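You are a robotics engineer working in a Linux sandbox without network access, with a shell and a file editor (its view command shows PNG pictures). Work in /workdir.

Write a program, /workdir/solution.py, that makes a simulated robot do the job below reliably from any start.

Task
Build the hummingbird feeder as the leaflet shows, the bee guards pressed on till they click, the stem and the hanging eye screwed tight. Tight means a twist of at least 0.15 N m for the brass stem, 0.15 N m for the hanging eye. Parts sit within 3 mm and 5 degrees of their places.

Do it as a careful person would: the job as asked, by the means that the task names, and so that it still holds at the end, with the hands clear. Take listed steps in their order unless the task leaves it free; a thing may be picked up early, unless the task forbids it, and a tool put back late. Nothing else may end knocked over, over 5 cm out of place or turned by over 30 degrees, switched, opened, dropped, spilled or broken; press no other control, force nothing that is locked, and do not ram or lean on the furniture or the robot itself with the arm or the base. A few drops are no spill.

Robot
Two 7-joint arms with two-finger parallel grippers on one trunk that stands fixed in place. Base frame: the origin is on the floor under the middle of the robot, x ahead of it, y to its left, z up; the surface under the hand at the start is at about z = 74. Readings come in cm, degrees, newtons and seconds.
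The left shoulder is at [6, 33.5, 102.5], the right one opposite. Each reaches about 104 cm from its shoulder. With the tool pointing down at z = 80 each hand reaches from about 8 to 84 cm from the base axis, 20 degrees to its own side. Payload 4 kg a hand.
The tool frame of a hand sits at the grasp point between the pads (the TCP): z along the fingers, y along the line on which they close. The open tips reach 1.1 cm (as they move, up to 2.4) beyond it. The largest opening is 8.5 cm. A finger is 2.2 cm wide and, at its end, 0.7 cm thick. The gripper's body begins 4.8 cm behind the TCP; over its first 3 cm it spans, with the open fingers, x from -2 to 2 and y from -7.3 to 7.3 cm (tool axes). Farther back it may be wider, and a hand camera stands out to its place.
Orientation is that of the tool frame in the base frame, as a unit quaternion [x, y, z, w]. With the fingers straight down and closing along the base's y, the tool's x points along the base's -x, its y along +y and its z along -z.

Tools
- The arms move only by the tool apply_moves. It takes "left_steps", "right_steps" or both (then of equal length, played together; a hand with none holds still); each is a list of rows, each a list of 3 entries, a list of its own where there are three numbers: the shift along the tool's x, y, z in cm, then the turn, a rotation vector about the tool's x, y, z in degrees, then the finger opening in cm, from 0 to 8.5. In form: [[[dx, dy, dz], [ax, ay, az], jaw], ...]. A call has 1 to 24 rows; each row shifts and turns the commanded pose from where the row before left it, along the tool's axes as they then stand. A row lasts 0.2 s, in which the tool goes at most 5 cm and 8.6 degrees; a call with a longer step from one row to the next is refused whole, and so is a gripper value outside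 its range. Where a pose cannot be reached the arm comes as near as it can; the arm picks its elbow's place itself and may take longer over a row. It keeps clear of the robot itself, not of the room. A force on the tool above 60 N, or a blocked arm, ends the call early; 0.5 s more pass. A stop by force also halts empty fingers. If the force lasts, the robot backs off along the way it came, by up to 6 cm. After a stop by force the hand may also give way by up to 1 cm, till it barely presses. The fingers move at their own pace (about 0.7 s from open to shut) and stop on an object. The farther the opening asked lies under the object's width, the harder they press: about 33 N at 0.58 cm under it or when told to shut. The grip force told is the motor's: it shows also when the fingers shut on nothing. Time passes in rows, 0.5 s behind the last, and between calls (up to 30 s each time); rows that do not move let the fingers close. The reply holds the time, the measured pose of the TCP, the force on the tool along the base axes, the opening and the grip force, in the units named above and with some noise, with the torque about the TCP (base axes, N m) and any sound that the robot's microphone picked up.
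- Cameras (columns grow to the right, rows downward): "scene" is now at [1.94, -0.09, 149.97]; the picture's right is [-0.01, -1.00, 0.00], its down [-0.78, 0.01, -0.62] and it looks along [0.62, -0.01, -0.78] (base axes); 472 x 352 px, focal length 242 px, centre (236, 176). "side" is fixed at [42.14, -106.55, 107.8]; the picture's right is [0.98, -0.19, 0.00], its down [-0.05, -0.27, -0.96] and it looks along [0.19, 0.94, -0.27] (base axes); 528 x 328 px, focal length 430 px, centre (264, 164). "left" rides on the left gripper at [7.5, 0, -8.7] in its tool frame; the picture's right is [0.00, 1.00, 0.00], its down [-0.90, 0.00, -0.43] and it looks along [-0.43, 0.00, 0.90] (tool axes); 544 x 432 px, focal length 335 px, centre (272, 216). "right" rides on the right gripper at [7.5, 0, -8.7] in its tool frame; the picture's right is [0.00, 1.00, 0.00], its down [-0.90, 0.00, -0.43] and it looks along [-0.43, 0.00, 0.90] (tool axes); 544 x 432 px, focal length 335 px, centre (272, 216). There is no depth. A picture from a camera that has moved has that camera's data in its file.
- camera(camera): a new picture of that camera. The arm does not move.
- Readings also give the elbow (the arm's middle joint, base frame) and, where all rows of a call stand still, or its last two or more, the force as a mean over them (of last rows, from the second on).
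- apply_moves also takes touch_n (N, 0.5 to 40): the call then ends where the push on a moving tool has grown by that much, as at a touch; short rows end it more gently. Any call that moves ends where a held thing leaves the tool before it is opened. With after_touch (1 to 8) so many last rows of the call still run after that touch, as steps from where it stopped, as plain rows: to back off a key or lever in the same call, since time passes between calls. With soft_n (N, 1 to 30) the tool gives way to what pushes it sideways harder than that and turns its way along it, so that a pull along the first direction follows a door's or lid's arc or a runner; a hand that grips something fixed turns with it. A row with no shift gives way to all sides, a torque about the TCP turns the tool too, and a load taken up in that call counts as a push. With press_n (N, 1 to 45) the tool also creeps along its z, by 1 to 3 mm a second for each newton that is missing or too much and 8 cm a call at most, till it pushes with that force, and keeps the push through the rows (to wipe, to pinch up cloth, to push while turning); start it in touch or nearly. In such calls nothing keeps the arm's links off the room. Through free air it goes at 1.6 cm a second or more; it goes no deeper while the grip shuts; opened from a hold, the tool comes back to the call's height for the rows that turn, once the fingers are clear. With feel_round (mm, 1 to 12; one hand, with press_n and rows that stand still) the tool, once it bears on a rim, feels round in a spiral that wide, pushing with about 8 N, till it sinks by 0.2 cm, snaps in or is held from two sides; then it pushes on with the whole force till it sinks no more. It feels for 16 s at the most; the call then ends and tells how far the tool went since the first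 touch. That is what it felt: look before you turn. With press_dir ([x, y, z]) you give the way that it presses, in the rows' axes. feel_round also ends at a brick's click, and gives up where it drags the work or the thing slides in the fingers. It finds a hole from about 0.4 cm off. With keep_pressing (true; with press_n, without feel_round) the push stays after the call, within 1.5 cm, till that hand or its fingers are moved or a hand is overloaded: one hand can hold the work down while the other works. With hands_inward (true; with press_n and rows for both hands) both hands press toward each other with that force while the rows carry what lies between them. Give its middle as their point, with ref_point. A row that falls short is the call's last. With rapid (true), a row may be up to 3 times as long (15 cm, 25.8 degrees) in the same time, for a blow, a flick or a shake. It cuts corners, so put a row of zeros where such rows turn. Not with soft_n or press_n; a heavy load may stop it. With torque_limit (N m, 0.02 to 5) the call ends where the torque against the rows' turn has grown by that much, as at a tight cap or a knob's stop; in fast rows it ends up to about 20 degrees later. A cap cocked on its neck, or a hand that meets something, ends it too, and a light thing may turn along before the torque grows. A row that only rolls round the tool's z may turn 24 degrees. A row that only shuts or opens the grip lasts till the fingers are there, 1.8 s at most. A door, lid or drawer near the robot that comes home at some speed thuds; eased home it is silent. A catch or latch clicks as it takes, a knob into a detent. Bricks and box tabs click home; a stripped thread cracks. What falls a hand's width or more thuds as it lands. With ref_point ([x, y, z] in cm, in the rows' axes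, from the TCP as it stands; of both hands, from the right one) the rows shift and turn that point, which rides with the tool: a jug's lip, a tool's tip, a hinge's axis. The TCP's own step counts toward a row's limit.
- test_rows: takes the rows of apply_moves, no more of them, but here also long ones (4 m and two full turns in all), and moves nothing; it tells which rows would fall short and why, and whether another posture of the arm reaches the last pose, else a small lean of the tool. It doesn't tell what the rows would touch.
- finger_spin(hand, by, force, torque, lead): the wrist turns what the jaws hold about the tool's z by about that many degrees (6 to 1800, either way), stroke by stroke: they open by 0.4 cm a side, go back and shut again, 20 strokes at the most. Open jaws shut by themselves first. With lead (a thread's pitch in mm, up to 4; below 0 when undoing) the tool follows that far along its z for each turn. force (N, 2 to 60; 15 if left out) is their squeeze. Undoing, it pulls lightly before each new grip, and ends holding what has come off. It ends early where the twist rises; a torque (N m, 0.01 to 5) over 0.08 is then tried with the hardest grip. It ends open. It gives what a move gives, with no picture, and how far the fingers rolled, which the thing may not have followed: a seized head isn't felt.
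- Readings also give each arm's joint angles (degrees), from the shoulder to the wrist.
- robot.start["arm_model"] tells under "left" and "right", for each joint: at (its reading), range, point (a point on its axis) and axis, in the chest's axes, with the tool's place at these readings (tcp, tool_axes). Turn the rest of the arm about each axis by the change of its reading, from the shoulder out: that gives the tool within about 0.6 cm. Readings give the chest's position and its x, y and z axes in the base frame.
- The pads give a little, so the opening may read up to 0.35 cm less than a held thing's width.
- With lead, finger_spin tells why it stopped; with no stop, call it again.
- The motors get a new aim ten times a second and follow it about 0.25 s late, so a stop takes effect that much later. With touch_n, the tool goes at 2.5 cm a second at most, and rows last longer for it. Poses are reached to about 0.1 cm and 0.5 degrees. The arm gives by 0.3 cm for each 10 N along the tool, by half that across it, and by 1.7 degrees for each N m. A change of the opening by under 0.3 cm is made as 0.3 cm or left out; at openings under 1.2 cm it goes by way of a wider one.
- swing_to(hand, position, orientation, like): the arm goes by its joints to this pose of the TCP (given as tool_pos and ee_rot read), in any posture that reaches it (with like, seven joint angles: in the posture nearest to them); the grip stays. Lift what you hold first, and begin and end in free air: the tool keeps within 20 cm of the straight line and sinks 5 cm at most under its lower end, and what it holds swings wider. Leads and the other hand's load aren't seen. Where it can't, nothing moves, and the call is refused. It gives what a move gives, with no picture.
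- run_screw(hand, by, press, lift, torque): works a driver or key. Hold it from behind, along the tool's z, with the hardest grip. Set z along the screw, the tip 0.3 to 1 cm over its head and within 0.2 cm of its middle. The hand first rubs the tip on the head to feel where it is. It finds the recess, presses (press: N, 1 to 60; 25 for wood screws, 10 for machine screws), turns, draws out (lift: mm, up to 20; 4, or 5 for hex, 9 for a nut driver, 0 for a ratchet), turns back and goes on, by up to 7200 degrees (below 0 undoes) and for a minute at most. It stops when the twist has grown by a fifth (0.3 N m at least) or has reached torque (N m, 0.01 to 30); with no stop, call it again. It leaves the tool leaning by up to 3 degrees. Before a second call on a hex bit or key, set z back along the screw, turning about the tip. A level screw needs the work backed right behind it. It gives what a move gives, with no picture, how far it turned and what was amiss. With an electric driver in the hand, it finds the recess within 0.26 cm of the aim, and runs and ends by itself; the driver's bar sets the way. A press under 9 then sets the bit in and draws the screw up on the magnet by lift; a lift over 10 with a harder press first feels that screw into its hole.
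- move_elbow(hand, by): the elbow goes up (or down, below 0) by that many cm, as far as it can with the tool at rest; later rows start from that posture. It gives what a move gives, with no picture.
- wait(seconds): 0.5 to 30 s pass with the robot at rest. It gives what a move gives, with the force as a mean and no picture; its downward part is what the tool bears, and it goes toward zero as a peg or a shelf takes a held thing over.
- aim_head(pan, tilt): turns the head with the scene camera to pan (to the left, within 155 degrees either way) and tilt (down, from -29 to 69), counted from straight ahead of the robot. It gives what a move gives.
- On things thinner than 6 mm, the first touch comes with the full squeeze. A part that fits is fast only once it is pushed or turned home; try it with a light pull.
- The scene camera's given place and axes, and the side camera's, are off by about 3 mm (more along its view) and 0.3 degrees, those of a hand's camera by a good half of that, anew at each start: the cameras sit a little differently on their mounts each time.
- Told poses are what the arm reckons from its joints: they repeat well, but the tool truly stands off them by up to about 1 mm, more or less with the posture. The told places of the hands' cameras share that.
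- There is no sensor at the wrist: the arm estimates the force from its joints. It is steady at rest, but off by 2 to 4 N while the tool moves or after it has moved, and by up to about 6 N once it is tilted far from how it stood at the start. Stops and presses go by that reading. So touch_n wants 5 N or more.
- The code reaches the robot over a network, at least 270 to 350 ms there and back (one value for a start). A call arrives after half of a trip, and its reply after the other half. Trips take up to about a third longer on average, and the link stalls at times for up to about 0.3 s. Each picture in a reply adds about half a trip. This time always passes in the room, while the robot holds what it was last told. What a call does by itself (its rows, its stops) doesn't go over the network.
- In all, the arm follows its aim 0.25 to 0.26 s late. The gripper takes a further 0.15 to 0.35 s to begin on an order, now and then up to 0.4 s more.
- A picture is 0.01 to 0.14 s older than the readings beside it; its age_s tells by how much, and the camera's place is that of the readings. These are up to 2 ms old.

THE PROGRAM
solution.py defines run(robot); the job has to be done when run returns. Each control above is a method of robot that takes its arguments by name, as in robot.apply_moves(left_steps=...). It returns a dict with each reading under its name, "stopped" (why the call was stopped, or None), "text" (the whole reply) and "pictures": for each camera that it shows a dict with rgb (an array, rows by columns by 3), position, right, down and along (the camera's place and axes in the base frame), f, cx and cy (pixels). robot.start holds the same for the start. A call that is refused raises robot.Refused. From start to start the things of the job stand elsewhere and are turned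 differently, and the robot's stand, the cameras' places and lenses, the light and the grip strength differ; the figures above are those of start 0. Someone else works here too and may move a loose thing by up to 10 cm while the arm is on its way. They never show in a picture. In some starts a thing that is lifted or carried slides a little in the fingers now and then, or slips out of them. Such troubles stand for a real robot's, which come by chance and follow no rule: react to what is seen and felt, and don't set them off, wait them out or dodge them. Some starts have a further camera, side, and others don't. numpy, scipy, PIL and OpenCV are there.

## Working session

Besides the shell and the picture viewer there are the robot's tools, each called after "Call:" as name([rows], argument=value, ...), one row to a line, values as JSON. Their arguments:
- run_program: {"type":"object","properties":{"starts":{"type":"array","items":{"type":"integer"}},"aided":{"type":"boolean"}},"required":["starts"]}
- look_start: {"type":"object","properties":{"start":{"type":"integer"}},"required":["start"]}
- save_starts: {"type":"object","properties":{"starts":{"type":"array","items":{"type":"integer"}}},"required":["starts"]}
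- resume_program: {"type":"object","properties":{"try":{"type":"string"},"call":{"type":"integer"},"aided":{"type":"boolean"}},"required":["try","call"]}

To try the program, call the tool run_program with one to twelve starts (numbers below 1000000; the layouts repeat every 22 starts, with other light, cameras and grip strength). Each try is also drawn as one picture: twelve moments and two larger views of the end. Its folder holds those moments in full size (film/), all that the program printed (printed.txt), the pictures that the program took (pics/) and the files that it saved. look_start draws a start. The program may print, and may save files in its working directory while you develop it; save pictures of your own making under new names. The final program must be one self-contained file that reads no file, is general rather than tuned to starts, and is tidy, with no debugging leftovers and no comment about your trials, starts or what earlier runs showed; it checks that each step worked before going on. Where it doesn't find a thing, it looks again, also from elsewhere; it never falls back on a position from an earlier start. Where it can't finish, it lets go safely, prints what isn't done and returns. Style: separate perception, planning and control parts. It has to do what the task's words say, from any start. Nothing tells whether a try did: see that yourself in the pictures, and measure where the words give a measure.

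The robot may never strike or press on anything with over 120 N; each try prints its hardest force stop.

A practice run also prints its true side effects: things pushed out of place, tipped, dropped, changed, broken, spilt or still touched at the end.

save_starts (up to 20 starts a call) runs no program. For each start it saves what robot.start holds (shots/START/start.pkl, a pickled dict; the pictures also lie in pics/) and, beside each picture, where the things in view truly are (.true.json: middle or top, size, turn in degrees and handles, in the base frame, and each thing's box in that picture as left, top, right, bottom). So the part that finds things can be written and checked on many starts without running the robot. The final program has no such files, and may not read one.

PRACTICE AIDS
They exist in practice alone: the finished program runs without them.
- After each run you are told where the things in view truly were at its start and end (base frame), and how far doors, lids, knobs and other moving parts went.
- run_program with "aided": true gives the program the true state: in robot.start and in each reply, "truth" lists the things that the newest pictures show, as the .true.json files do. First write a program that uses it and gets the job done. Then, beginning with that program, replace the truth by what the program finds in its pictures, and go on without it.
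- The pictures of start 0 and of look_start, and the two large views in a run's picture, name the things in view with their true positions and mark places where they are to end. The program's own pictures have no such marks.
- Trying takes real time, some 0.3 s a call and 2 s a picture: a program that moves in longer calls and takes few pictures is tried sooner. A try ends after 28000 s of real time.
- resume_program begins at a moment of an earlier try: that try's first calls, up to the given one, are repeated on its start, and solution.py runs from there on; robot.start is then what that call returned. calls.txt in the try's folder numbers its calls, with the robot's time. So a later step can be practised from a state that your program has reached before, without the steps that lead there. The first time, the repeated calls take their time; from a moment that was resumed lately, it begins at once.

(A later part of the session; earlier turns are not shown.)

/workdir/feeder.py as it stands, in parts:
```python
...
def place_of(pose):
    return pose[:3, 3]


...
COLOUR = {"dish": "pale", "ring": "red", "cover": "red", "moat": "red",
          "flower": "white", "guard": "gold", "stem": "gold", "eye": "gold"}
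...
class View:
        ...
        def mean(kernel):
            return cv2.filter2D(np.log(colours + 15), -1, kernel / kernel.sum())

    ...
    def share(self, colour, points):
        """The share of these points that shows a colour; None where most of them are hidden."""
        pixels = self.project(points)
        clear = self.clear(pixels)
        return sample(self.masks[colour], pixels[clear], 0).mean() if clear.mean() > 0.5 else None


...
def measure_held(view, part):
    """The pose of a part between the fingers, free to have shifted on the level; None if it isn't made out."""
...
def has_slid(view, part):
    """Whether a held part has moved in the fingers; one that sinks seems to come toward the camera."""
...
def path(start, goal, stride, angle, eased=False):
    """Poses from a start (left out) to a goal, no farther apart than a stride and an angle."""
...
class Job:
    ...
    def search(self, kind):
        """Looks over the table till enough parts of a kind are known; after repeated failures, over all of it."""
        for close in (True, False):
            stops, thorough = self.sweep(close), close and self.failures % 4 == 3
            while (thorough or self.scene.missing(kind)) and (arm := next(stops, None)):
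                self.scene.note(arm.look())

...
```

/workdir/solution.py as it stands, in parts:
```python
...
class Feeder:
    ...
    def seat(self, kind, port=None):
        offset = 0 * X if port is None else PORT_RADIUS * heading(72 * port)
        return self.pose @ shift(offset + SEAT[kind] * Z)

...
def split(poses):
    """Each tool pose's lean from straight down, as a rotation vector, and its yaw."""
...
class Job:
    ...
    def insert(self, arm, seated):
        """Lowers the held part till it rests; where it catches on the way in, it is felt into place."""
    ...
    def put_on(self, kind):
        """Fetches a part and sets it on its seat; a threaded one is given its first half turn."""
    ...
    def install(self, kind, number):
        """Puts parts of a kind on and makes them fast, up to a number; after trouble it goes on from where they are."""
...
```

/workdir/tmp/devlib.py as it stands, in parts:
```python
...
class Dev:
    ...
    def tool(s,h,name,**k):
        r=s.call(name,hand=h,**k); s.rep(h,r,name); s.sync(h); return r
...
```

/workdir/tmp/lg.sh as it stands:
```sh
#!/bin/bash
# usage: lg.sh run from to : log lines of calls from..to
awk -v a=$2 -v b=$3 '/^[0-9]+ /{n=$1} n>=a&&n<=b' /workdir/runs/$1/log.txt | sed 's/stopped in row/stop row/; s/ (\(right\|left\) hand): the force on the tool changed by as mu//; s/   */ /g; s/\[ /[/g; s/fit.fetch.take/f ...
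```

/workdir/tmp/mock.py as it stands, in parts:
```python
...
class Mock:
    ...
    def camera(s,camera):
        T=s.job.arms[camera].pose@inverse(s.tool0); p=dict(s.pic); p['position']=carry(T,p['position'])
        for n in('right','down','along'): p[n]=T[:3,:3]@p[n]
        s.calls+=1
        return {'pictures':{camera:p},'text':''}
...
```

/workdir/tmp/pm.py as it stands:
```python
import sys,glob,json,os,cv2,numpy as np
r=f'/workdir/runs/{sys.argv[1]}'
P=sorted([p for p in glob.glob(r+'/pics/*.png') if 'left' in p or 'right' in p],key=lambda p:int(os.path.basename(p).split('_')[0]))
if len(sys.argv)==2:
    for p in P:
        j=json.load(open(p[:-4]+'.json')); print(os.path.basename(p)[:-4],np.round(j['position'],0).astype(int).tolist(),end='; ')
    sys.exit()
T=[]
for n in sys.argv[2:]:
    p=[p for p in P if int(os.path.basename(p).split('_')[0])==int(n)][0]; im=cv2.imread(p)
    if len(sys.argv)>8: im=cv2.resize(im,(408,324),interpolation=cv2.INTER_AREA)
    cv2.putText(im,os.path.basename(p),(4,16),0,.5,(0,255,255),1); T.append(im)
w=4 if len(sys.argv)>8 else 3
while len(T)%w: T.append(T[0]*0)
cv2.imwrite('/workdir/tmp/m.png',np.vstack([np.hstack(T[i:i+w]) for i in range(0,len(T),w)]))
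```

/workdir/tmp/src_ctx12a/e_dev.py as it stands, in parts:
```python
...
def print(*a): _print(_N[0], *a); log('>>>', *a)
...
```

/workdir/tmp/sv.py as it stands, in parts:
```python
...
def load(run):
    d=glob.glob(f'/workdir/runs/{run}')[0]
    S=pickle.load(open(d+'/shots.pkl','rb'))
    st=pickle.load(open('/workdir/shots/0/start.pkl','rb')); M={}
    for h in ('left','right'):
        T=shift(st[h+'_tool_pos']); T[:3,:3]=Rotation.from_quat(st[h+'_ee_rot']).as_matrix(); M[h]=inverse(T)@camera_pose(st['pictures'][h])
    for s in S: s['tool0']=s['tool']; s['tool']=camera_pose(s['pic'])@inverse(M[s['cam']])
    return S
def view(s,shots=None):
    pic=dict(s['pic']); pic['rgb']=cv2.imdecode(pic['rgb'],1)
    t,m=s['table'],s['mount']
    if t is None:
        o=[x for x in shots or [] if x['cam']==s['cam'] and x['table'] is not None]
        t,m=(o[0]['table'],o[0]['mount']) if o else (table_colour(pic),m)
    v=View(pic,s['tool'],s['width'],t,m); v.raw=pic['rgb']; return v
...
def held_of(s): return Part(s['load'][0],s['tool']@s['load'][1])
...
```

View /workdir/tmp/m.png

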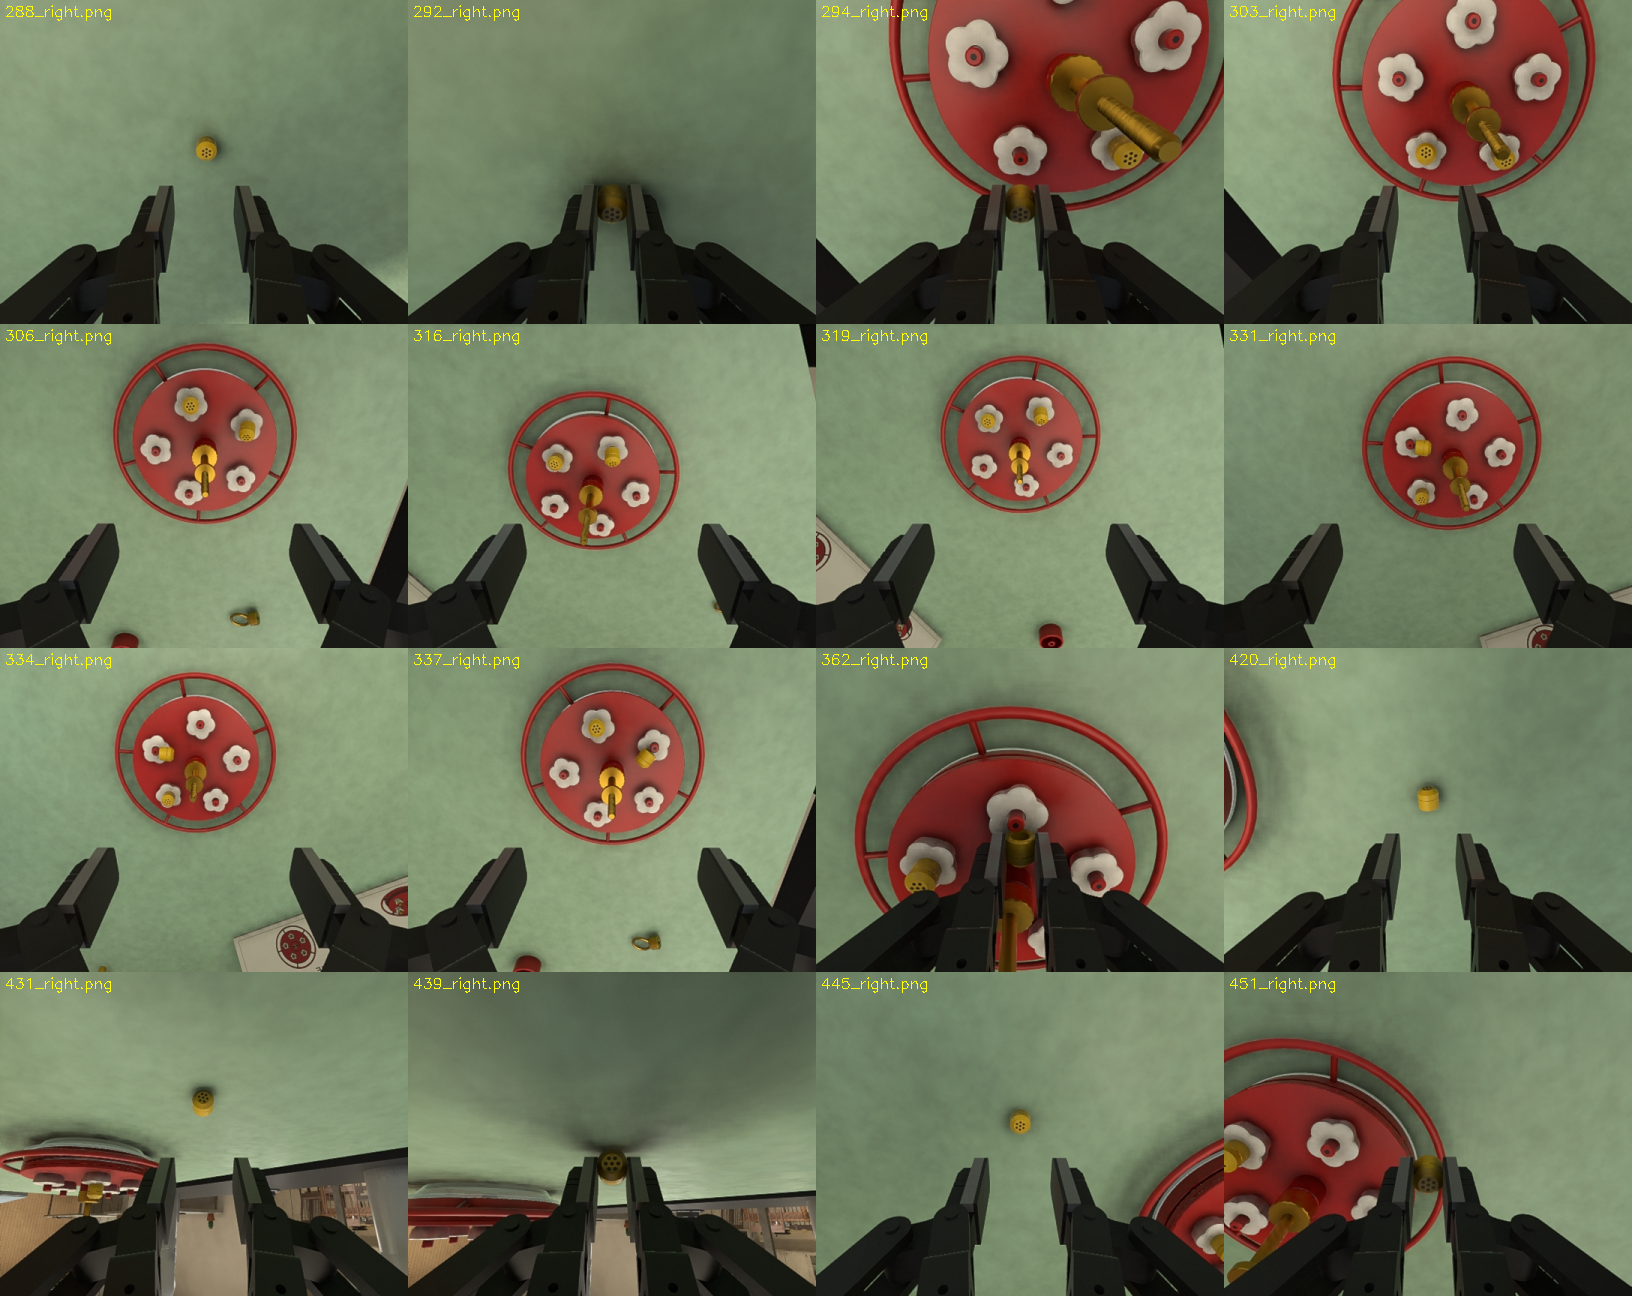

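```bash
cd /workdir; python3 tmp/pm.py 044_start144 | tr ';' '\n' | tail -92 | head -70 | tr '\n' ';'
```

```text
 212_right [51, 0, 96]; 214_right [44, -15, 92]; 221_right [43, -15, 84]; 223_right [54, -10, 93]; 229_right [56, -8, 95]; 232_right [57, -43, 93]; 237_right [57, -43, 85]; 240_right [49, 3, 94]; 247_right [50, 2, 96]; 249_right [61, -49, 93]; 253_right [61, -49, 85]; 258_right [65, -26, 105]; 261_right [57, 3, 109]; 263_right [65, -31, 93]; 269_right [65, -31, 85]; 271_right [61, 3, 95]; 277_right [60, 6, 96]; 279_right [50, -56, 93]; 285_right [50, -55, 85]; 290_right [76, -21, 105]; 293_right [56, 8, 109]; 295_right [74, -23, 93]; 301_right [74, -23, 85]; 303_right [55, 14, 95]; 310_right [56, 11, 96]; 312_right [64, -9, 93]; 318_right [64, -9, 86]; 320_right [51, 3, 93]; 326_right [52, 5, 98]; 332_right [44, -17, 92]; 336_right [44, -18, 85]; 338_right [50, 4, 93]; 344_right [51, 5, 96]; 351_right [77, -39, 93]; 357_right [77, -39, 86]; 359_right [61, 3, 94]; 365_right [59, 6, 98]; 371_right [88, -29, 95]; 375_right [91, -28, 88]; 382_right [63, -9, 93]; 387_right [63, -10, 86]; 391_right [45, 15, 94]; 397_right [48, 15, 98]; 402_right [64, -45, 93]; 406_right [64, -45, 86]; 410_right [39, 13, 94]; 416_right [42, 14, 97]; 419_right [48, -5, 105]; 422_right [48, 11, 105]; 426_right [48, 12, 105]; 428_right [48, 12, 109]; 432_right [48, -12, 102]; 434_right [61, -4, 102]; 436_right [48, 19, 102]; 438_right [32, 3, 102]; 451_right [34, 8, 105]; 453_right [40, 8, 109]; 456_right [48, -12, 102]; 458_right [61, -4, 102]; 460_right [48, 19, 102]; 462_right [32, 3, 102]; 467_left [38, -6, 85]; 476_left [57, 40, 83]; 478_left [60, 26, 97]; 482_left [56, 35, 78]; 489_left [49, 19, 93]; 494_left [48, 19, 86]; 496_left [37, 10, 94]; 501_left [37, 7, 98]; 507_left [89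, 44, 95];
```

```bash
cd /workdir; python3 tmp/pm.py 044_start144 402 406 410 416 419 422 438 451 467
```

```text
(no output)
```

View /workdir/tmp/m.png

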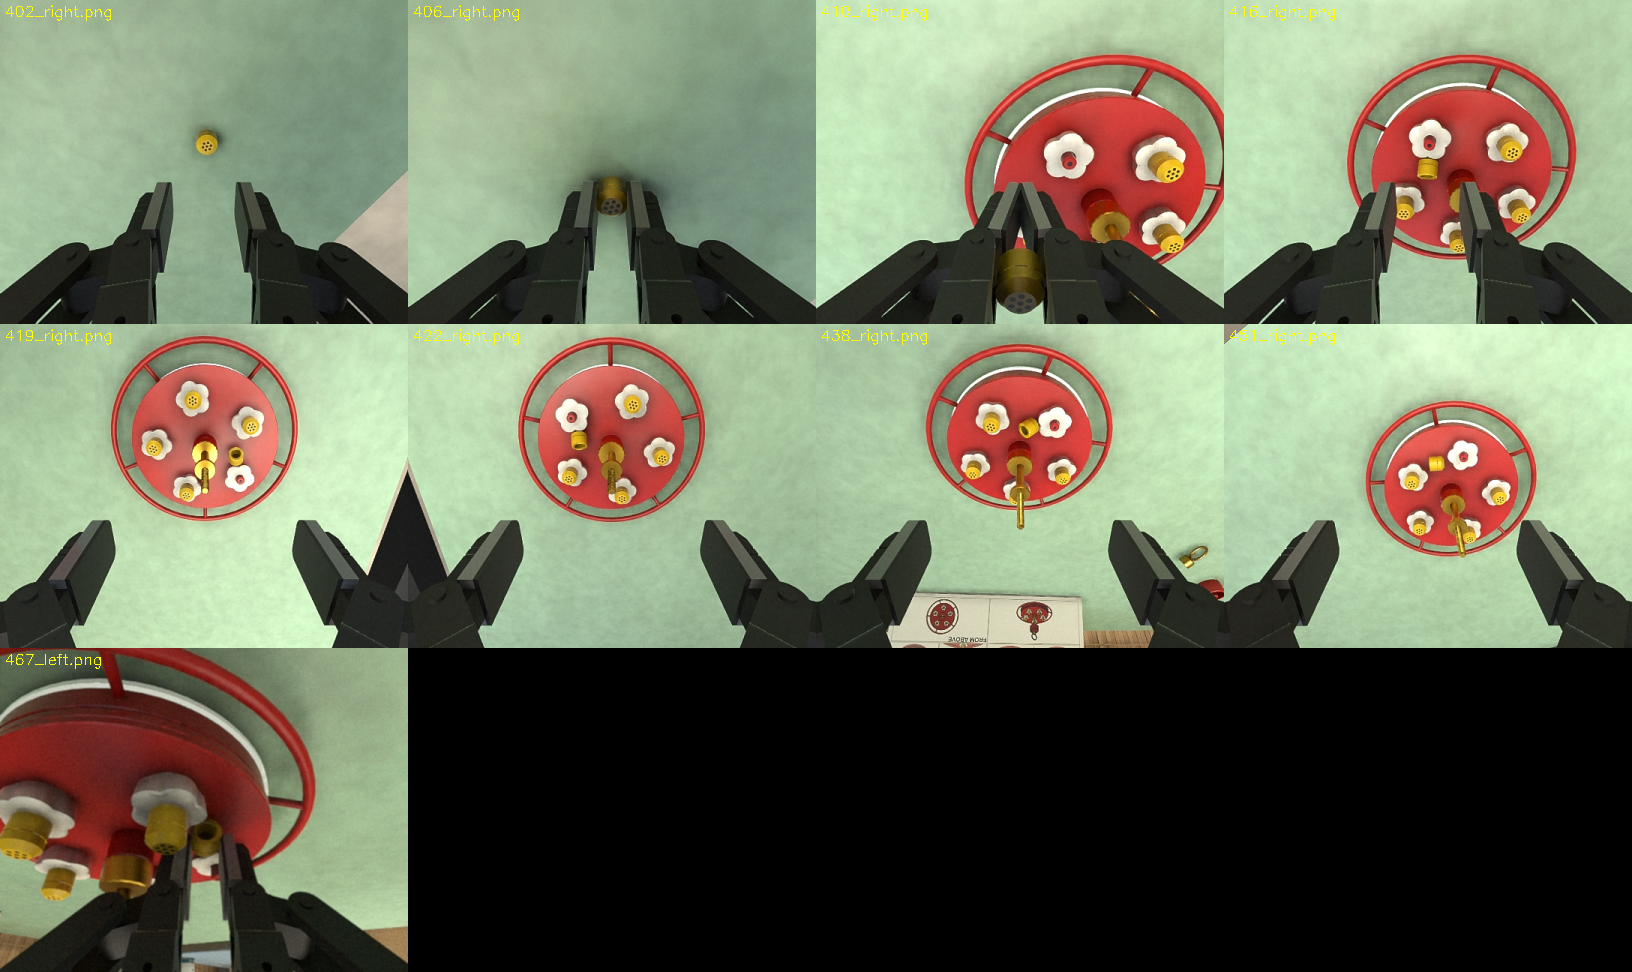

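```bash
cd /workdir; cp solution.py tmp/final_v044.py; cat > tmp/ins.py <<'E'
import re,glob,sys,numpy as np
for pat in sys.argv[1:]:
  for r in sorted(glob.glob(f'/workdir/runs/{pat}_start*')):
    try: L=open(r+'/log.txt').read().split('\n')
    except: continue
    kind=None; out=[]
    for l in L:
        m=re.match(r'\s+plan_grasp \S+ (\w+)',l)
        if m: kind=m[1]
        m=re.match(r'\s+plan_seating \S+ \[(.*?)\] y(\S+) l(\d+)',l)
        if m: seat=np.array(m[1].split(),float); lean=m[3]
        m=re.match(r'(\d+) install.put_on.insert.(feel|feel_round) \d+s \w \d+ \[(.*?)\].* F \[(.*?)\]',l)
        if m and kind=='guard':
            z=float(m[3].split()[2])-seat[2]-0.2
            out.append(f"{'R' if m[2]!='feel' else ''}{z:+.2f}{'*' if 'stopped' in l else ''}{'/'+lean if lean!='0' else ''}"+(f'@{m[1]}' if z>0.1 else ''))
    print(r.split('/')[-1],' '.join(out))
E
python3 tmp/ins.py 040 043 03?; awk '$1>=240 && $1<=262' runs/044_start145/calls.txt | tr '\n' ';'
```

```text
040_start110 +0.39*@247 R-0.06 +0.00 -0.18* -0.01 +0.00
040_start111 -0.04 -0.01 -0.06/15 +0.00 -0.06/15
040_start112 +0.01/15 +0.40*@279 R-0.06 +0.48*@299 R-0.06* +0.46*/15@319 R-0.08*/15 +0.70*/15@338 R+0.04*/15
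040_start113 +0.42*@238 R-0.18* -0.03 -0.07 -0.06/8 +0.34*@312 R-0.10
040_start114 +0.43*@295 R-0.08* +0.47*@314 R-0.06* +0.43*@332 R-0.18* -0.08/15 +0.44*/15@370 R-0.18*/15
040_start115 -0.03 -0.05 +0.42*@290 R-0.07 +0.42@311 R-0.04 +0.46/15@331 R-0.09*/15
040_start116 +0.46@238 R-0.05* +0.47*@258 R-0.04* +0.48*@276 R-0.04* +0.52*@297 R-0.05* +0.45*/15@317 R-0.06*/15
040_start117 +0.43*@256 R-0.06* +0.47*@274 R-0.01* +0.42*/8@292 R-0.06/8 -0.03 +0.46@369 R-0.14*
040_start118 +0.43*@249 R-0.05* +0.46*@266 R-0.07* +0.45*@285 R-0.07* +0.38*@302 R-0.04* +0.48*@322 R-0.17*
040_start119 -0.05 +0.41*@281 R-0.05 -0.05 -0.06 -0.06/8
040_start120 +0.39@265 R-0.09 -0.03 -0.04 -0.07/15 -0.03
040_start121 +0.49*@291 R-0.01* +0.42*@312 R-0.06* +0.30@333
043_start122 -0.01 -0.05 -0.04 -0.04 +0.43*@319 R-0.03*
043_start123 +0.49*@264 R+0.00* +0.51*@282 R-0.00* -0.03 +0.00/8 +0.47*@345 R-0.03
043_start124 -0.08 -0.07 -0.11/15 -0.06 -0.06/8
043_start125 +0.00 -0.01 +0.51*@301 R+0.00* +0.48*@321 R-0.03* +0.48*@339 R-0.01*
043_start126 -0.04 -0.05 -0.05 -0.20 +0.40*@349 R-0.09
043_start127 +0.42*@252 R-0.07 -0.03 -0.05 -0.04 +0.38*@322 R-0.07
043_start128 -0.05 +0.42*@308 R-0.17* +0.34*@327 R-0.24* +0.41@345 R-0.07* -0.10
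043_start129 -0.03 -0.03 -0.06 -0.03 -0.04
043_start130 +0.41@253 R-0.05 +0.41*@272 R-0.03 +0.45*@292 R-0.05 +0.47*@313 R-0.02* +0.41*@333 R-0.02*
043_start131 +0.51*@246 R+0.04* +0.52*@264 R-0.01* +0.56*@283 R+0.02* +0.48*@302 R+0.03* +0.02
043_start132 -0.02 -0.04 -0.13 +0.00 -0.05
043_start133 +0.44*@233 R-0.02* -0.10/15 -0.08 -0.05 -0.05/15
030_start51 
030_start52 
030_start53 
030_start54 
030_start55 
030_start56 
031_start42 
032_start49 
033_start49 
034_start57 
034_start58 
034_start59 
034_start60 
034_start61 
034_start62 
034_start63 
034_start64 
034_start65 
034_start66 
034_start67 
034_start68 
035_start57 
036_start60 
037_start68 
038_start60 
039_start68 
240 619.3 s apply_moves;241 620.4 s apply_moves;242 625.0 s apply_moves;243 626.0 s apply_moves;244 629.7 s apply_moves;245 630.1 s camera;246 632.8 s apply_moves;247 634.6 s apply_moves;248 636.4 s apply_moves;249 636.7 s camera;250 641.8 s apply_moves;251 642.1 s camera;252 643.6 s apply_moves;253 644.7 s apply_moves;254 645.7 s apply_moves;255 648.5 s apply_moves;256 665.5 s apply_moves;257 667.6 s apply_moves;258 669.4 s apply_moves;259 669.7 s camera;260 675.9 s apply_moves;261 676.9 s apply_moves;262 677.3 s camera;
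```

```bash
cd /workdir; grep -h "insert.feel_round" runs/04[03]_start*/log.txt | sed 's/.* q \[[^]]*\]//' | sed 's/[0-9.-]\+/N/g' | sort | uniq -c | sort -rn | head; bash tmp/lg.sh 043_start131 240 252 330; bash tmp/lg.sh 040_start112 332 342 330; grep -rh -i "felt round\|feel_round" runs/0[01]*/printed.txt 2>/dev/null | head -5
```

```text
     37  the right tool went since the first touch: [N, N, N] | stopped in row N (right hand): it sank and bears again, or is held fro
     26  the right tool went since the first touch: [N, N, N]
     10  the left tool went since the first touch: [N, N, N]
      7  the right tool went since the first touch: [N, N, N] | heard: snap | stopped in row N (right hand): it sank and bears again, or is held fro
      3  the left tool went since the first touch: [N, N, N] | stopped in row N (left hand): it sank and bears again, or is held from
240 install.put_on.fetch.take.pinch.grip 613s r 2 [45.96 -16.64 76.85] y120 l0.3 w 1.6 F [2 -2 0] M 0.05 q [30 40 12 109 -14 32 -70] 
241 install.put_on.fetch.take.pinch.look shot 62
 measure_held (0.0) shift [0.15 0.06 0. ] guard [46.12 -16.6 74.78] t0 q1.00 
 plan_seating (0.1) [52.5 -5.43 81.78] y137 l0 port 4
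 plan_seating (0.1) [52.5 -5.43 81.78] y137 l0 port 4
242 install.put_on.line_up.travel.move 616s r 10 [52.37 -5.41 86.07] y137 l0.4 w 1.6 F [2 -2 -1] M -0.07 q [37 41 11 82 -8 58 -68] 
243 install.put_on.line_up.look shot 63
 measure_held (0.0) shift [-0.01 -0. 0. ] guard [52.52 -5.38 84.08] t0 q1.00 
 centre_on_brass (0.0) no
 follow (0.0) True [50.87 -0.53] spin 1.0 
 find_ports (0.1) True spin 0.5 
 port_place (0.1) [52.53 -5.45 79.8 ] off [0.04 -0.08 0. ]
244 install.put_on.insert.move 618s r 2 [52.39 -5.47 83.21] y137 l0.1 w 1.6 F [2 -1 -2] M -0.05 q [36 43 10 84 -9 53 -67] 
245 install.put_on.insert.settle.move 620s r 1 [52.55 -5.45 83.24] y137 l0.2 w 1.6 F [2 -1 -2] M -0.08 q [36 44 10 84 -9 54 -67] 
246 install.put_on.insert.feel 622s r 10 [52.49 -5.51 82.49] y137 l0.2 w 1.6 F [3 1 -1] M 0.05 q [36 44 10 84 -9 53 -67] stop row 10
247 install.put_on.insert.feel_round 626s r 2 [52.49 -5.68 82.02] y137 l0.5 w 1.6 F [2 0 -1] M 0.01 q [36 44 10 84 -9 52 -67] the right tool went since the first touch: [-0.01, -0.22, -0.49] | stop row 2 (right hand): it sank and bears again, or is held fro
248 install.put_on.let_go.grip 628s r 2 [52.5 -5.67 82.02] y137 l0.5 w 3.2 F [3 0 -2] M 0.02 q [36 44 10 84 -9 52 -67] 
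249 install.put_on.rise.move 630s r 5 [52.48 -5.7 89.03] y137 l0.4 w 3.2 F [2 -1 -2] M -0.06 q [37 39 11 80 -8 62 -68] 
250 install.put_on.confirm.look shot 64
 centre_on_brass (0.0) no
 follow (0.0) True [50.98 -0.74] spin 0.5 
 find_ports (0.1) True spin -0.0 
 shows (0.1) guard True 
251 install.press_home.travel.move 633s r 7 [52.46 -5.58 84.21] y135 l0.3 w 0.0 F [2 -2 0] M -0.07 q [36 42 11 84 -9 54 -68] 
252 install.press_home.feel 638s r 23 [52.56 -5.6 83.05] y135 l0.3 w 0.0 F [1 -2 3] M -0.1 q [36 44 10 84 -9 53 -68] heard: snap | stop row 19
332 install.put_on.fetch.take.pinch.look shot 82
 measure_held (0.0) shift [0.05 0.01 0. ] guard [82.71 -39.67 74.78] t0 q1.00 
 plan_seating (0.1) [52.81 0.45 82.07] y145 l15 port 3
 plan_seating (0.1) [52.81 0.45 82.07] y145 l15 port 3
333 install.put_on.line_up.travel.move 826s r 24 [53.01 -0.5 94.89] y140 l14.2 w 1.56 F [0 0 0] M 0.1 q [20 46 -17 58 -1 82 -73] 
334 install.put_on.line_up.travel.move 828s r 9 [51.63 1.28 85.46] y145 l15.1 w 1.56 F [0 0 0] M -0.01 q [21 51 -18 67 0 69 -68] 
335 install.put_on.line_up.look shot 83
 measure_held (0.0) shift [0.09 -0.06 0. ] guard [51.47 1.59 83.15] t0 q1.00 
 centre_on_brass (0.0) no
 follow (0.0) True [55.83 -3.04] spin -83.5 
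 find_ports (0.1) True spin -85.0 
 port_place (0.1) [52.48 0.81 79.8 ] off [-0.01 0.01 0. ]
336 install.put_on.insert.move 830s r 2 [52.81 0.53 83.64] y145 l15.1 w 1.56 F [-1 -1 0] M 0.12 q [20 53 -17 66 0 68 -66] 
337 install.put_on.insert.settle.move 832s r 1 [52.85 0.51 83.44] y145 l15.1 w 1.56 F [0 -1 -1] M 0.09 q [20 54 -17 66 0 68 -66] 
338 install.put_on.insert.feel 834s r 10 [52.84 0.55 82.97] y145 l15.1 w 1.56 F [0 -2 2] M 0.09 q [20 54 -18 66 1 68 -67] stop row 9c
339 install.put_on.insert.feel_round 842s r 2 [52.47 0.93 82.31] y146 l15.0 w 1.56 F [-1 -2 1] M 0.0 q [20 54 -18 67 1 66 -67] the right tool went since the first touch: [-0.4, 0.39, -0.66] | stop row 2 (right hand): it sank and bears again, or is held fro
340 install.put_on.let_go.grip 843s r 2 [52.47 0.93 82.21] y146 l15.0 w 3.23 F [0 -1 0] M 0.12 q [20 54 -18 67 1 66 -67] 
341 install.put_on.rise.move 845s r 5 [52.54 0.91 89.29] y146 l15.0 w 3.23 F [1 -1 0] M 0.04 q [21 50 -18 63 0 75 -68] 
342 install.put_on.confirm.look shot 84
 follow (0.0) True [55.65 -2.63] spin -86.0 
 find_ports (0.1) True spin -85.5 
 shows (0.1) guard True 
```

```bash
cd /workdir; cat > tmp/ins2.py <<'E'
import re,glob,sys,numpy as np
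A=[]
for pat in sys.argv[1:]:
  for r in sorted(glob.glob(f'/workdir/runs/{pat}_start*')):
    try: L=open(r+'/log.txt').read().split('\n')
    except: continue
    kind=None; out=[]; t0=0
    for l in L:
        m=re.match(r'\s+plan_grasp \S+ (\w+)',l)
        if m: kind=m[1]
        m=re.match(r'(\d+) install.put_on.insert.(feel|feel_round) (\d+)s (\w) \d+ \[(.*?)\] y(\S+) .* F \[(.*?)\]',l)
        if m:
            if m[2]=='feel': t0=int(m[3]); continue
            w=re.search(r'first touch: \[(.*?)\]',l); w=np.array(eval(w[1])); a=np.radians(float(m[6]))
            f=w[0]*np.cos(a)+w[1]*np.sin(a); s=-w[0]*np.sin(a)+w[1]*np.cos(a)
            out.append(f"{kind[0]}{m[4]}({f:+.2f} {s:+.2f} {w[2]:+.2f} {int(m[3])-t0}s{'*' if 'sank' in l else ''})")
            if kind=='guard': A.append((f,s,w[2],int(m[3])-t0))
    print(r.split('/')[-1][4:],' '.join(out))
A=np.array(A); print(len(A),A.mean(0).round(2),A.std(0).round(2))
E
python3 tmp/ins2.py 040 043
```

```text
start110 gr(+0.00 -0.14 -0.47 17s) ml(+0.05 -0.03 -0.01 20s) el(+0.02 +0.01 -0.49 17s)
start111 fr(-0.03 -0.05 -0.02 18s)
start112 gr(+0.08 -0.05 -0.48 18s) gr(+0.13 +0.13 -0.56 4s*) gr(-0.03 -0.03 -0.50 3s*) gr(+0.55 -0.10 -0.66 8s*) ml(+0.02 -0.06 -3.60 5s*)
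start113 gr(+0.10 -0.07 -0.60 4s*) gr(-0.11 -0.01 -0.01 18s)
start114 gr(+0.17 +0.01 -0.53 4s*) gr(+0.16 -0.06 -0.53 3s*) gr(+0.27 +0.10 -0.63 4s*) gr(+0.05 -0.17 -0.64 4s*)
start115 fr(+0.06 -0.08 -0.14 19s) gr(+0.29 -0.06 -0.48 17s) gr(+0.20 -0.23 -0.49 17s) gr(+0.13 -0.11 -0.52 3s*) ml(-0.00 +0.04 -3.63 5s*) el(-0.02 -0.04 +0.00 18s)
start116 gr(+0.18 -0.06 -0.52 3s*) gr(+0.00 +0.01 -0.54 4s*) gr(+0.06 +0.07 -0.54 4s*) gr(+0.04 +0.08 -0.58 4s*) gr(+0.02 +0.15 -0.53 3s*)
start117 fr(-0.02 -0.03 +0.00 18s) gr(-0.01 +0.00 -0.49 3s*) gr(+0.13 +0.00 -0.50 3s*) gr(-0.09 +0.08 -0.47 18s) gr(+0.01 -0.08 -0.61 2s*) ml(+0.03 -0.03 -0.05 20s)
start118 fr(-0.03 -0.01 +0.01 18s) fr(-0.11 -0.01 -1.79 3s*) fr(-0.00 -0.04 +0.00 18s) gr(-0.08 +0.17 -0.50 4s*) gr(-0.13 +0.09 -0.53 3s*) gr(+0.05 +0.00 -0.54 4s*) gr(+0.03 +0.07 -0.48 4s*) gr(+0.14 +0.17 -0.69 5s*)
start119 gr(-0.06 +0.06 -0.47 18s) el(-0.07 -0.04 +0.00 18s)
start120 gr(+0.07 -0.22 -0.48 17s) er(-0.01 -0.03 +0.00 18s) er(-0.01 -0.01 +0.00 18s) er(-0.07 +0.01 +0.00 17s)
start121 fr(+0.07 -0.04 -1.90 4s*) gr(-0.04 +0.14 -0.49 4s*) gr(+0.30 -0.21 -0.48 4s*)
start122 gr(+0.04 -0.01 -0.50 3s*)
start123 fr(-0.00 -0.01 -0.01 18s) gr(+0.12 -0.01 -0.52 4s*) gr(+0.08 +0.12 -0.52 3s*) gr(-0.03 -0.03 +0.00 18s) el(-0.02 -0.05 +0.01 18s)
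start124 fr(-0.03 +0.10 -1.79 3s*) el(+0.47 +0.11 -0.59 5s*)
start125 fr(-0.08 -0.03 -0.04 19s) gr(-0.06 +0.13 -0.49 4s*) gr(-0.16 +0.16 -0.54 3s*) gr(-0.03 +0.11 -0.49 3s*) el(-0.00 +0.05 -0.01 17s)
start126 gr(+0.19 -0.18 -0.48 17s) el(-0.04 -0.08 +0.00 18s)
start127 gr(+0.00 -0.03 -0.48 17s) gr(-0.01 -0.02 +0.00 18s)
start128 gr(+0.12 -0.05 -0.60 4s*) gr(+0.10 -0.08 -0.58 4s*) gr(+0.07 -0.12 -0.48 3s*)
start129 el(-0.01 +0.01 +0.00 18s)
start130 fr(+0.03 -0.01 -1.81 4s*) gr(-0.04 +0.07 -0.04 17s) gr(+0.05 -0.07 +0.00 18s) gr(+0.02 -0.00 +0.00 18s) gr(-0.07 +0.04 -0.49 3s*) gr(-0.01 +0.19 -0.47 4s*)
start131 fr(-0.09 +0.02 -0.03 18s) gr(-0.14 +0.17 -0.49 4s*) gr(+0.10 +0.15 -0.51 4s*) gr(+0.08 +0.07 -0.59 4s*) gr(+0.04 +0.11 -0.48 4s*)
start132 fl(+0.00 +0.04 +0.00 18s)
start133 gr(+0.12 -0.11 -0.48 3s*)
55 [ 0.06  0.01 -0.47  7.47] [0.12 0.11 0.17 6.21]
```

```bash
cd /workdir; cat > solution.py <<'E'
import pickle
def run(robot):
    s=robot.start
    print(s['text'][-700:])
    r=robot.camera(camera='right')
    for t in r['truth']:
        if 'guard' in t['name'] or 'cover' in t['name']: print(t['name'],t['centre'],t['yaw'],t['tilt'])
    pickle.dump(({k:v for k,v in s.items()},dict(r)),open('probe.pkl','wb'))
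E
cat tmp/sv.py | head -40
```

```text
"""usage: sv.py run_dir idx [idx...] -> tmp/m.png"""
import sys,pickle,glob; sys.path[:0]=['/workdir','/workdir/tmp']
from feeder import *
np.set_printoptions(suppress=True,precision=2,linewidth=200)
def load(run):
    d=glob.glob(f'/workdir/runs/{run}')[0]
    S=pickle.load(open(d+'/shots.pkl','rb'))
    st=pickle.load(open('/workdir/shots/0/start.pkl','rb')); M={}
    for h in ('left','right'):
        T=shift(st[h+'_tool_pos']); T[:3,:3]=Rotation.from_quat(st[h+'_ee_rot']).as_matrix(); M[h]=inverse(T)@camera_pose(st['pictures'][h])
    for s in S: s['tool0']=s['tool']; s['tool']=camera_pose(s['pic'])@inverse(M[s['cam']])
    return S
def view(s,shots=None):
    pic=dict(s['pic']); pic['rgb']=cv2.imdecode(pic['rgb'],1)
    t,m=s['table'],s['mount']
    if t is None:
        o=[x for x in shots or [] if x['cam']==s['cam'] and x['table'] is not None]
        t,m=(o[0]['table'],o[0]['mount']) if o else (table_colour(pic),m)
    v=View(pic,s['tool'],s['width'],t,m); v.raw=pic['rgb']; return v
def feeder_of(s):
    f=Feeder((0,0)); f.pose,f.fitted,f.ports=s['feeder'][0].copy(),dict(s['feeder'][1]),list(s['feeder'][2]); return f
def held_of(s): return Part(s['load'][0],s['tool']@s['load'][1])
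def outline(im,v,part,col):
    m=v.draw(part.shape,part.pose).astype(np.uint8); im[(m>0)&~(cv2.erode(m,np.ones((3,3)))>0)]=col
def render(s,shots,over=True):
    v=view(s,shots); im=v.raw.copy()
    if over and s['load']: outline(im,v,held_of(s),(0,255,255))
    cv2.putText(im,f"{s['n']} {s['tag'][-40:]}",(3,12),0,0.42,(255,255,0),1)
    return im
def sheet(ims,cols=3,name='/workdir/tmp/m.png',scale=1):
    ims=list(ims); ims+=[ims[0]*0]*(-len(ims)%cols if len(ims)>cols else 0)
    im=np.vstack([np.hstack(ims[i:i+cols]) for i in range(0,len(ims),cols)])
    cv2.imwrite(name,cv2.resize(im,None,fx=scale,fy=scale,interpolation=cv2.INTER_AREA if scale<1 else cv2.INTER_CUBIC)[...,::-1])
if __name__=='__main__':
    S=load(sys.argv[1]); idx=list(map(int,sys.argv[2:])); sheet([render(S[i],S) for i in idx],3 if len(idx)!=4 else 2,scale=1 if len(idx)<=4 else 0.8)
```

Call:
resume_program(try="044_start145", call=256, aided=true)

```text
start 145: the program ran to its end; ended at 666 s after 1 calls; force stops 0; side effects: feeder guard3 is still touched; picture: runs/045_start145/film.png
truly, at the start (base frame, cm): nectar dish middle [61.3, -7.8, 77.2], turned -15.0 degrees; perch ring middle [60.2, 14.9, 74.8], turned -92.0 degrees; feeder cover middle [65.3, -27.6, 75.4], turned -88.0 degrees; flower middle [37.4, -37.4, 74.6], turned 143.0 degrees; flower middle [73.2, -50.8, 74.6], turned 137.0 degrees; flower middle [73.5, -44.4, 74.6], turned -109.0 degrees; flower middle [49.6, -27.4, 74.6], turned -119.0 degrees; flower middle [81.8, -35.3, 74.6], turned 138.0 degrees; ant moat middle [64.2, 34.7, 75.4], turned -124.0 degrees; bee guard middle [78.4, -46.2, 74.8], turned -4.0 degrees; bee guard middle [48.7, -19.3, 74.8], turned 136.0 degrees; bee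 guard middle [62.7, -58.2, 74.8], turned -92.0 degrees; bee guard middle [62.2, -41.2, 74.8], turned -121.0 degrees; bee guard middle [89.5, -35.1, 74.8], turned 72.0 degrees; brass stem middle [79.4, 19.7, 75.0], turned 108.0 degrees; hanging eye middle [42.5, 27.7, 74.8], turned 119.0 degrees
truly, at the end (base frame, cm): nectar dish middle [49.5, -4.1, 77.2], turned -141.0 degrees; perch ring middle [49.4, -4.1, 76.3], turned 85.0 degrees; feeder cover middle [49.4, -4.2, 78.3], turned 160.0 degrees; flower middle [45.1, -6.9, 78.4], turned -137.0 degrees; flower middle [45.4, -1.0, 78.4], turned -151.0 degrees; flower middle [51.2, 0.7, 78.4], turned -113.0 degrees; flower middle [50.8, -9.1, 78.4], turned -105.0 degrees; flower middle [54.6, -4.4, 78.4], turned -55.0 degrees; ant moat middle [64.2, 34.7, 75.4], turned -124.0 degrees; bee guard middle [78.4, -46.2, 74.8], turned -4.0 degrees; bee guard middle [50.8, -9.1, 79.8], turned 127.0 degrees; bee guard middle [62.7, -58.2, 74.8], turned -92.0 degrees; bee guard middle [45.3, -6.6, 80.1], turned -118.0 degrees; bee guard middle [89.5, -35.1, 74.8], turned 72.0 degrees; brass stem middle [49.5, -4.2, 84.1], turned 66.0 degrees; hanging eye middle [42.5, 27.7, 74.8], turned 119.0 degrees
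ip_force: 0.0
left_joint angles: [-41.0, 25.4, -34.7, 91.8, 15.3, 67.8, 92.9]
left_elbow: [18.92, 45.1, 140.6]
right_tool_pos: [45.4, -6.51, 82.01]
right_ee_rot: [0.822, 0.57, 0.0, 0.0]
right_wrist_force: [-3.1, 3.3, 7.7]
right_mean force: [-1.09, 1.34, 6.61]
right_moment: [-0.42, -0.25, 0.05]
right_width: 1.6
right_grip_force: 21.8
right_joint angles: [21.5, 39.7, -19.0, 97.9, 17.0, 45.2, 21.0]
right_elbow: [31.09, -23.71, 135.0]
right joints allow a turn about the tool's z of: [260.0, -190.0]
the right tool went since the first touch: [0.26, 0.52, -0.27]
chest position: [-0.03, 0.01, 102.48]
chest axes: [[1.0, 0.0, 0.0002], [0.0, 1.0, 0.0], [-0.0002, 0.0, 1.0]]
head pan, tilt: [-8.6, 57.5]
feeder cover [49.4, -4.2, 78.3] 159.0 0
bee guard [78.4, -46.2, 74.8] -4.0 0
bee guard [50.8, -9.1, 79.8] 127.0 0
bee guard [62.7, -58.2, 74.8] -92.0 0
bee guard [45.3, -6.6, 80.1] -118.0 34
bee guard [89.5, -35.1, 74.8] 72.0 0
```

```bash
cd /workdir; cp tmp/final_v044.py solution.py; ls runs/045_start145 runs/045_start145/pics; python3 - <<'E'
import pickle,cv2,numpy as np
s,r=pickle.load(open('/workdir/runs/045_start145/probe.pkl','rb'))
a=r['pictures']['right']['rgb'][...,::-1]
b=cv2.imread('/workdir/runs/044_start145/pics/294_right.png')
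c=cv2.imread('/workdir/runs/044_start144/pics/410_right.png')
cv2.imwrite('/workdir/tmp/m.png',np.hstack([cv2.resize(x[170:430,170:370],None,fx=2.6,fy=2.6,interpolation=cv2.INTER_CUBIC) for x in (b,a,c)]))
E
```

```text
runs/045_start145:
calls.txt
film
film.png
pics
printed.txt
probe.pkl
solution.py

runs/045_start145/pics:
302_right.json
302_right.png
```

View /workdir/tmp/m.png

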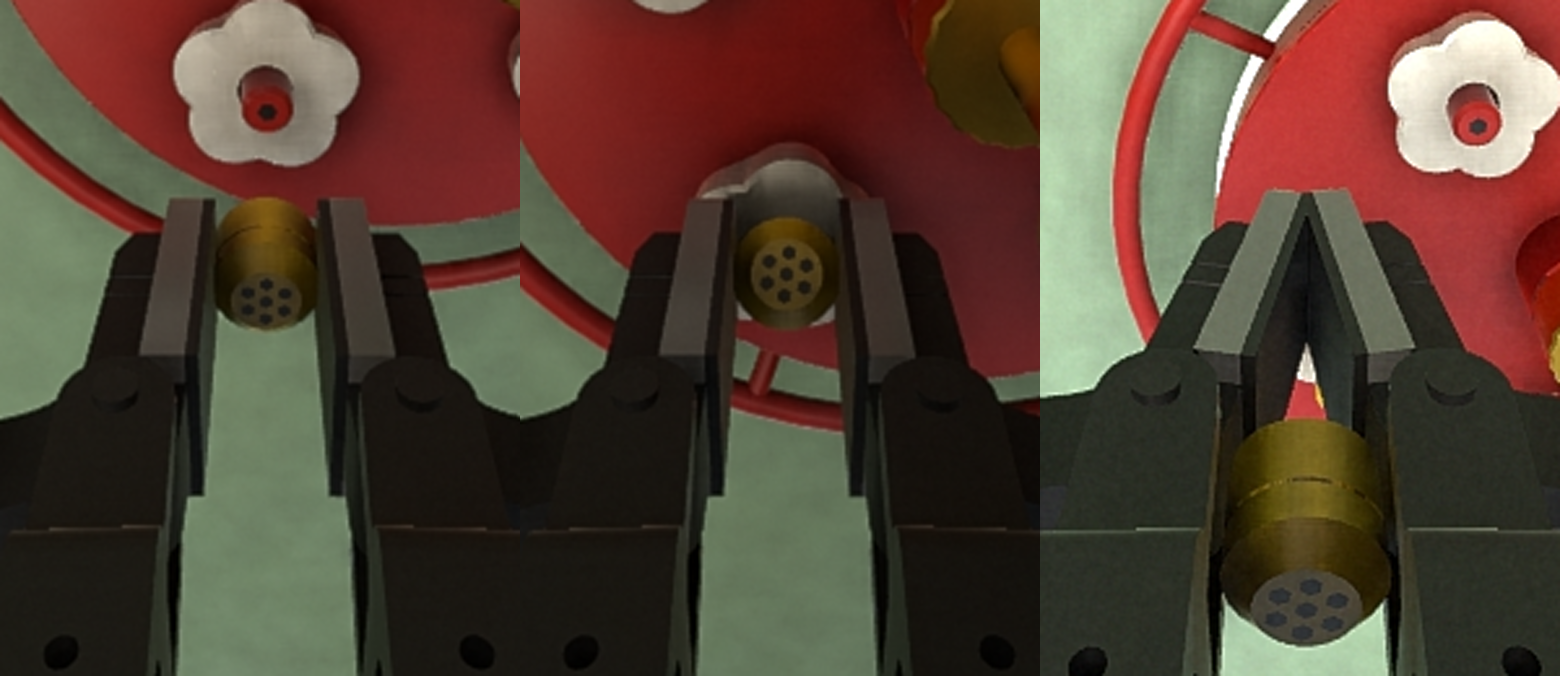

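```bash
cd /workdir/tmp; cat > t_col.py <<'E'
from sv import *
import collections,json,os
R=collections.defaultdict(list)
for d in sorted(glob.glob('/workdir/runs/04[03]_start*')):
    S=load(os.path.basename(d))
    for s in S:
        if s['tag'].endswith('line_up.look') and s['load']:
            v=view(s,S); p=held_of(s)
            sh=v.share(COLOUR[p.kind],p.points)
            m=measure_held(v,p); mv=None if m is None else v.tool[:3,:3].T@(place_of(m)-place_of(p.pose))
            R[p.kind].append((-1 if sh is None else sh,has_slid(v,p),d[-3:],s['n'],mv))
for k,L in R.items():
    L.sort(key=lambda x:x[0]); print(k,len(L),'None:',sum(x[0]<0 for x in L),[(round(float(x[0]),2),bool(x[1]),x[2],x[3]) for x in L if x[0]>=0][:5])
    M=np.array([x[4] for x in L if not x[1]]); print('   ',M.min(0),M.max(0))
E
python3 t_col.py
```

```text
ring 24 None: 24 []
    [-0.06 -0.03 -0.  ] [0.07 0.06 0.  ]
cover 24 None: 0 [(0.91, False, '132', 74), (0.92, False, '111', 66), (0.92, False, '110', 65), (0.93, False, '130', 70), (0.93, False, '131', 64)]
    [-0.21 -0.08 -0.02] [0.03 0.16 0.  ]
stem 25 None: 0 [(0.78, True, '128', 110), (0.81, False, '128', 127), (0.83, False, '120', 112), (0.84, False, '131', 100), (0.84, False, '113', 92)]
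    [-0.03 -0.05 -0.  ] [0.15 0.05 0.  ]
flower 128 None: 0 [(0.67, False, '117', 238), (0.7, False, '117', 211), (0.7, False, '122', 170), (0.7, False, '131', 178), (0.72, False, '124', 176)]
    [-0.33 -0.1  -0.04] [0.02 0.19 0.04]
guard 119 None: 0 [(0.0, True, '117', 309), (0.72, False, '117', 254), (0.72, False, '113', 235), (0.72, False, '130', 331), (0.72, False, '118', 319)]
    [-0.25 -0.09 -0.02] [0.05 0.43 0.07]
moat 23 None: 0 [(0.93, False, '130', 351), (0.98, False, '114', 387), (0.98, False, '133', 327), (0.98, False, '120', 359), (0.98, False, '131', 351)]
    [-0.18 -0.03 -0.01] [0.02 0.04 0.01]
eye 24 None: 24 []
    [-0.19 -0.51 -0.  ] [0.02 0.05 0.  ]
```

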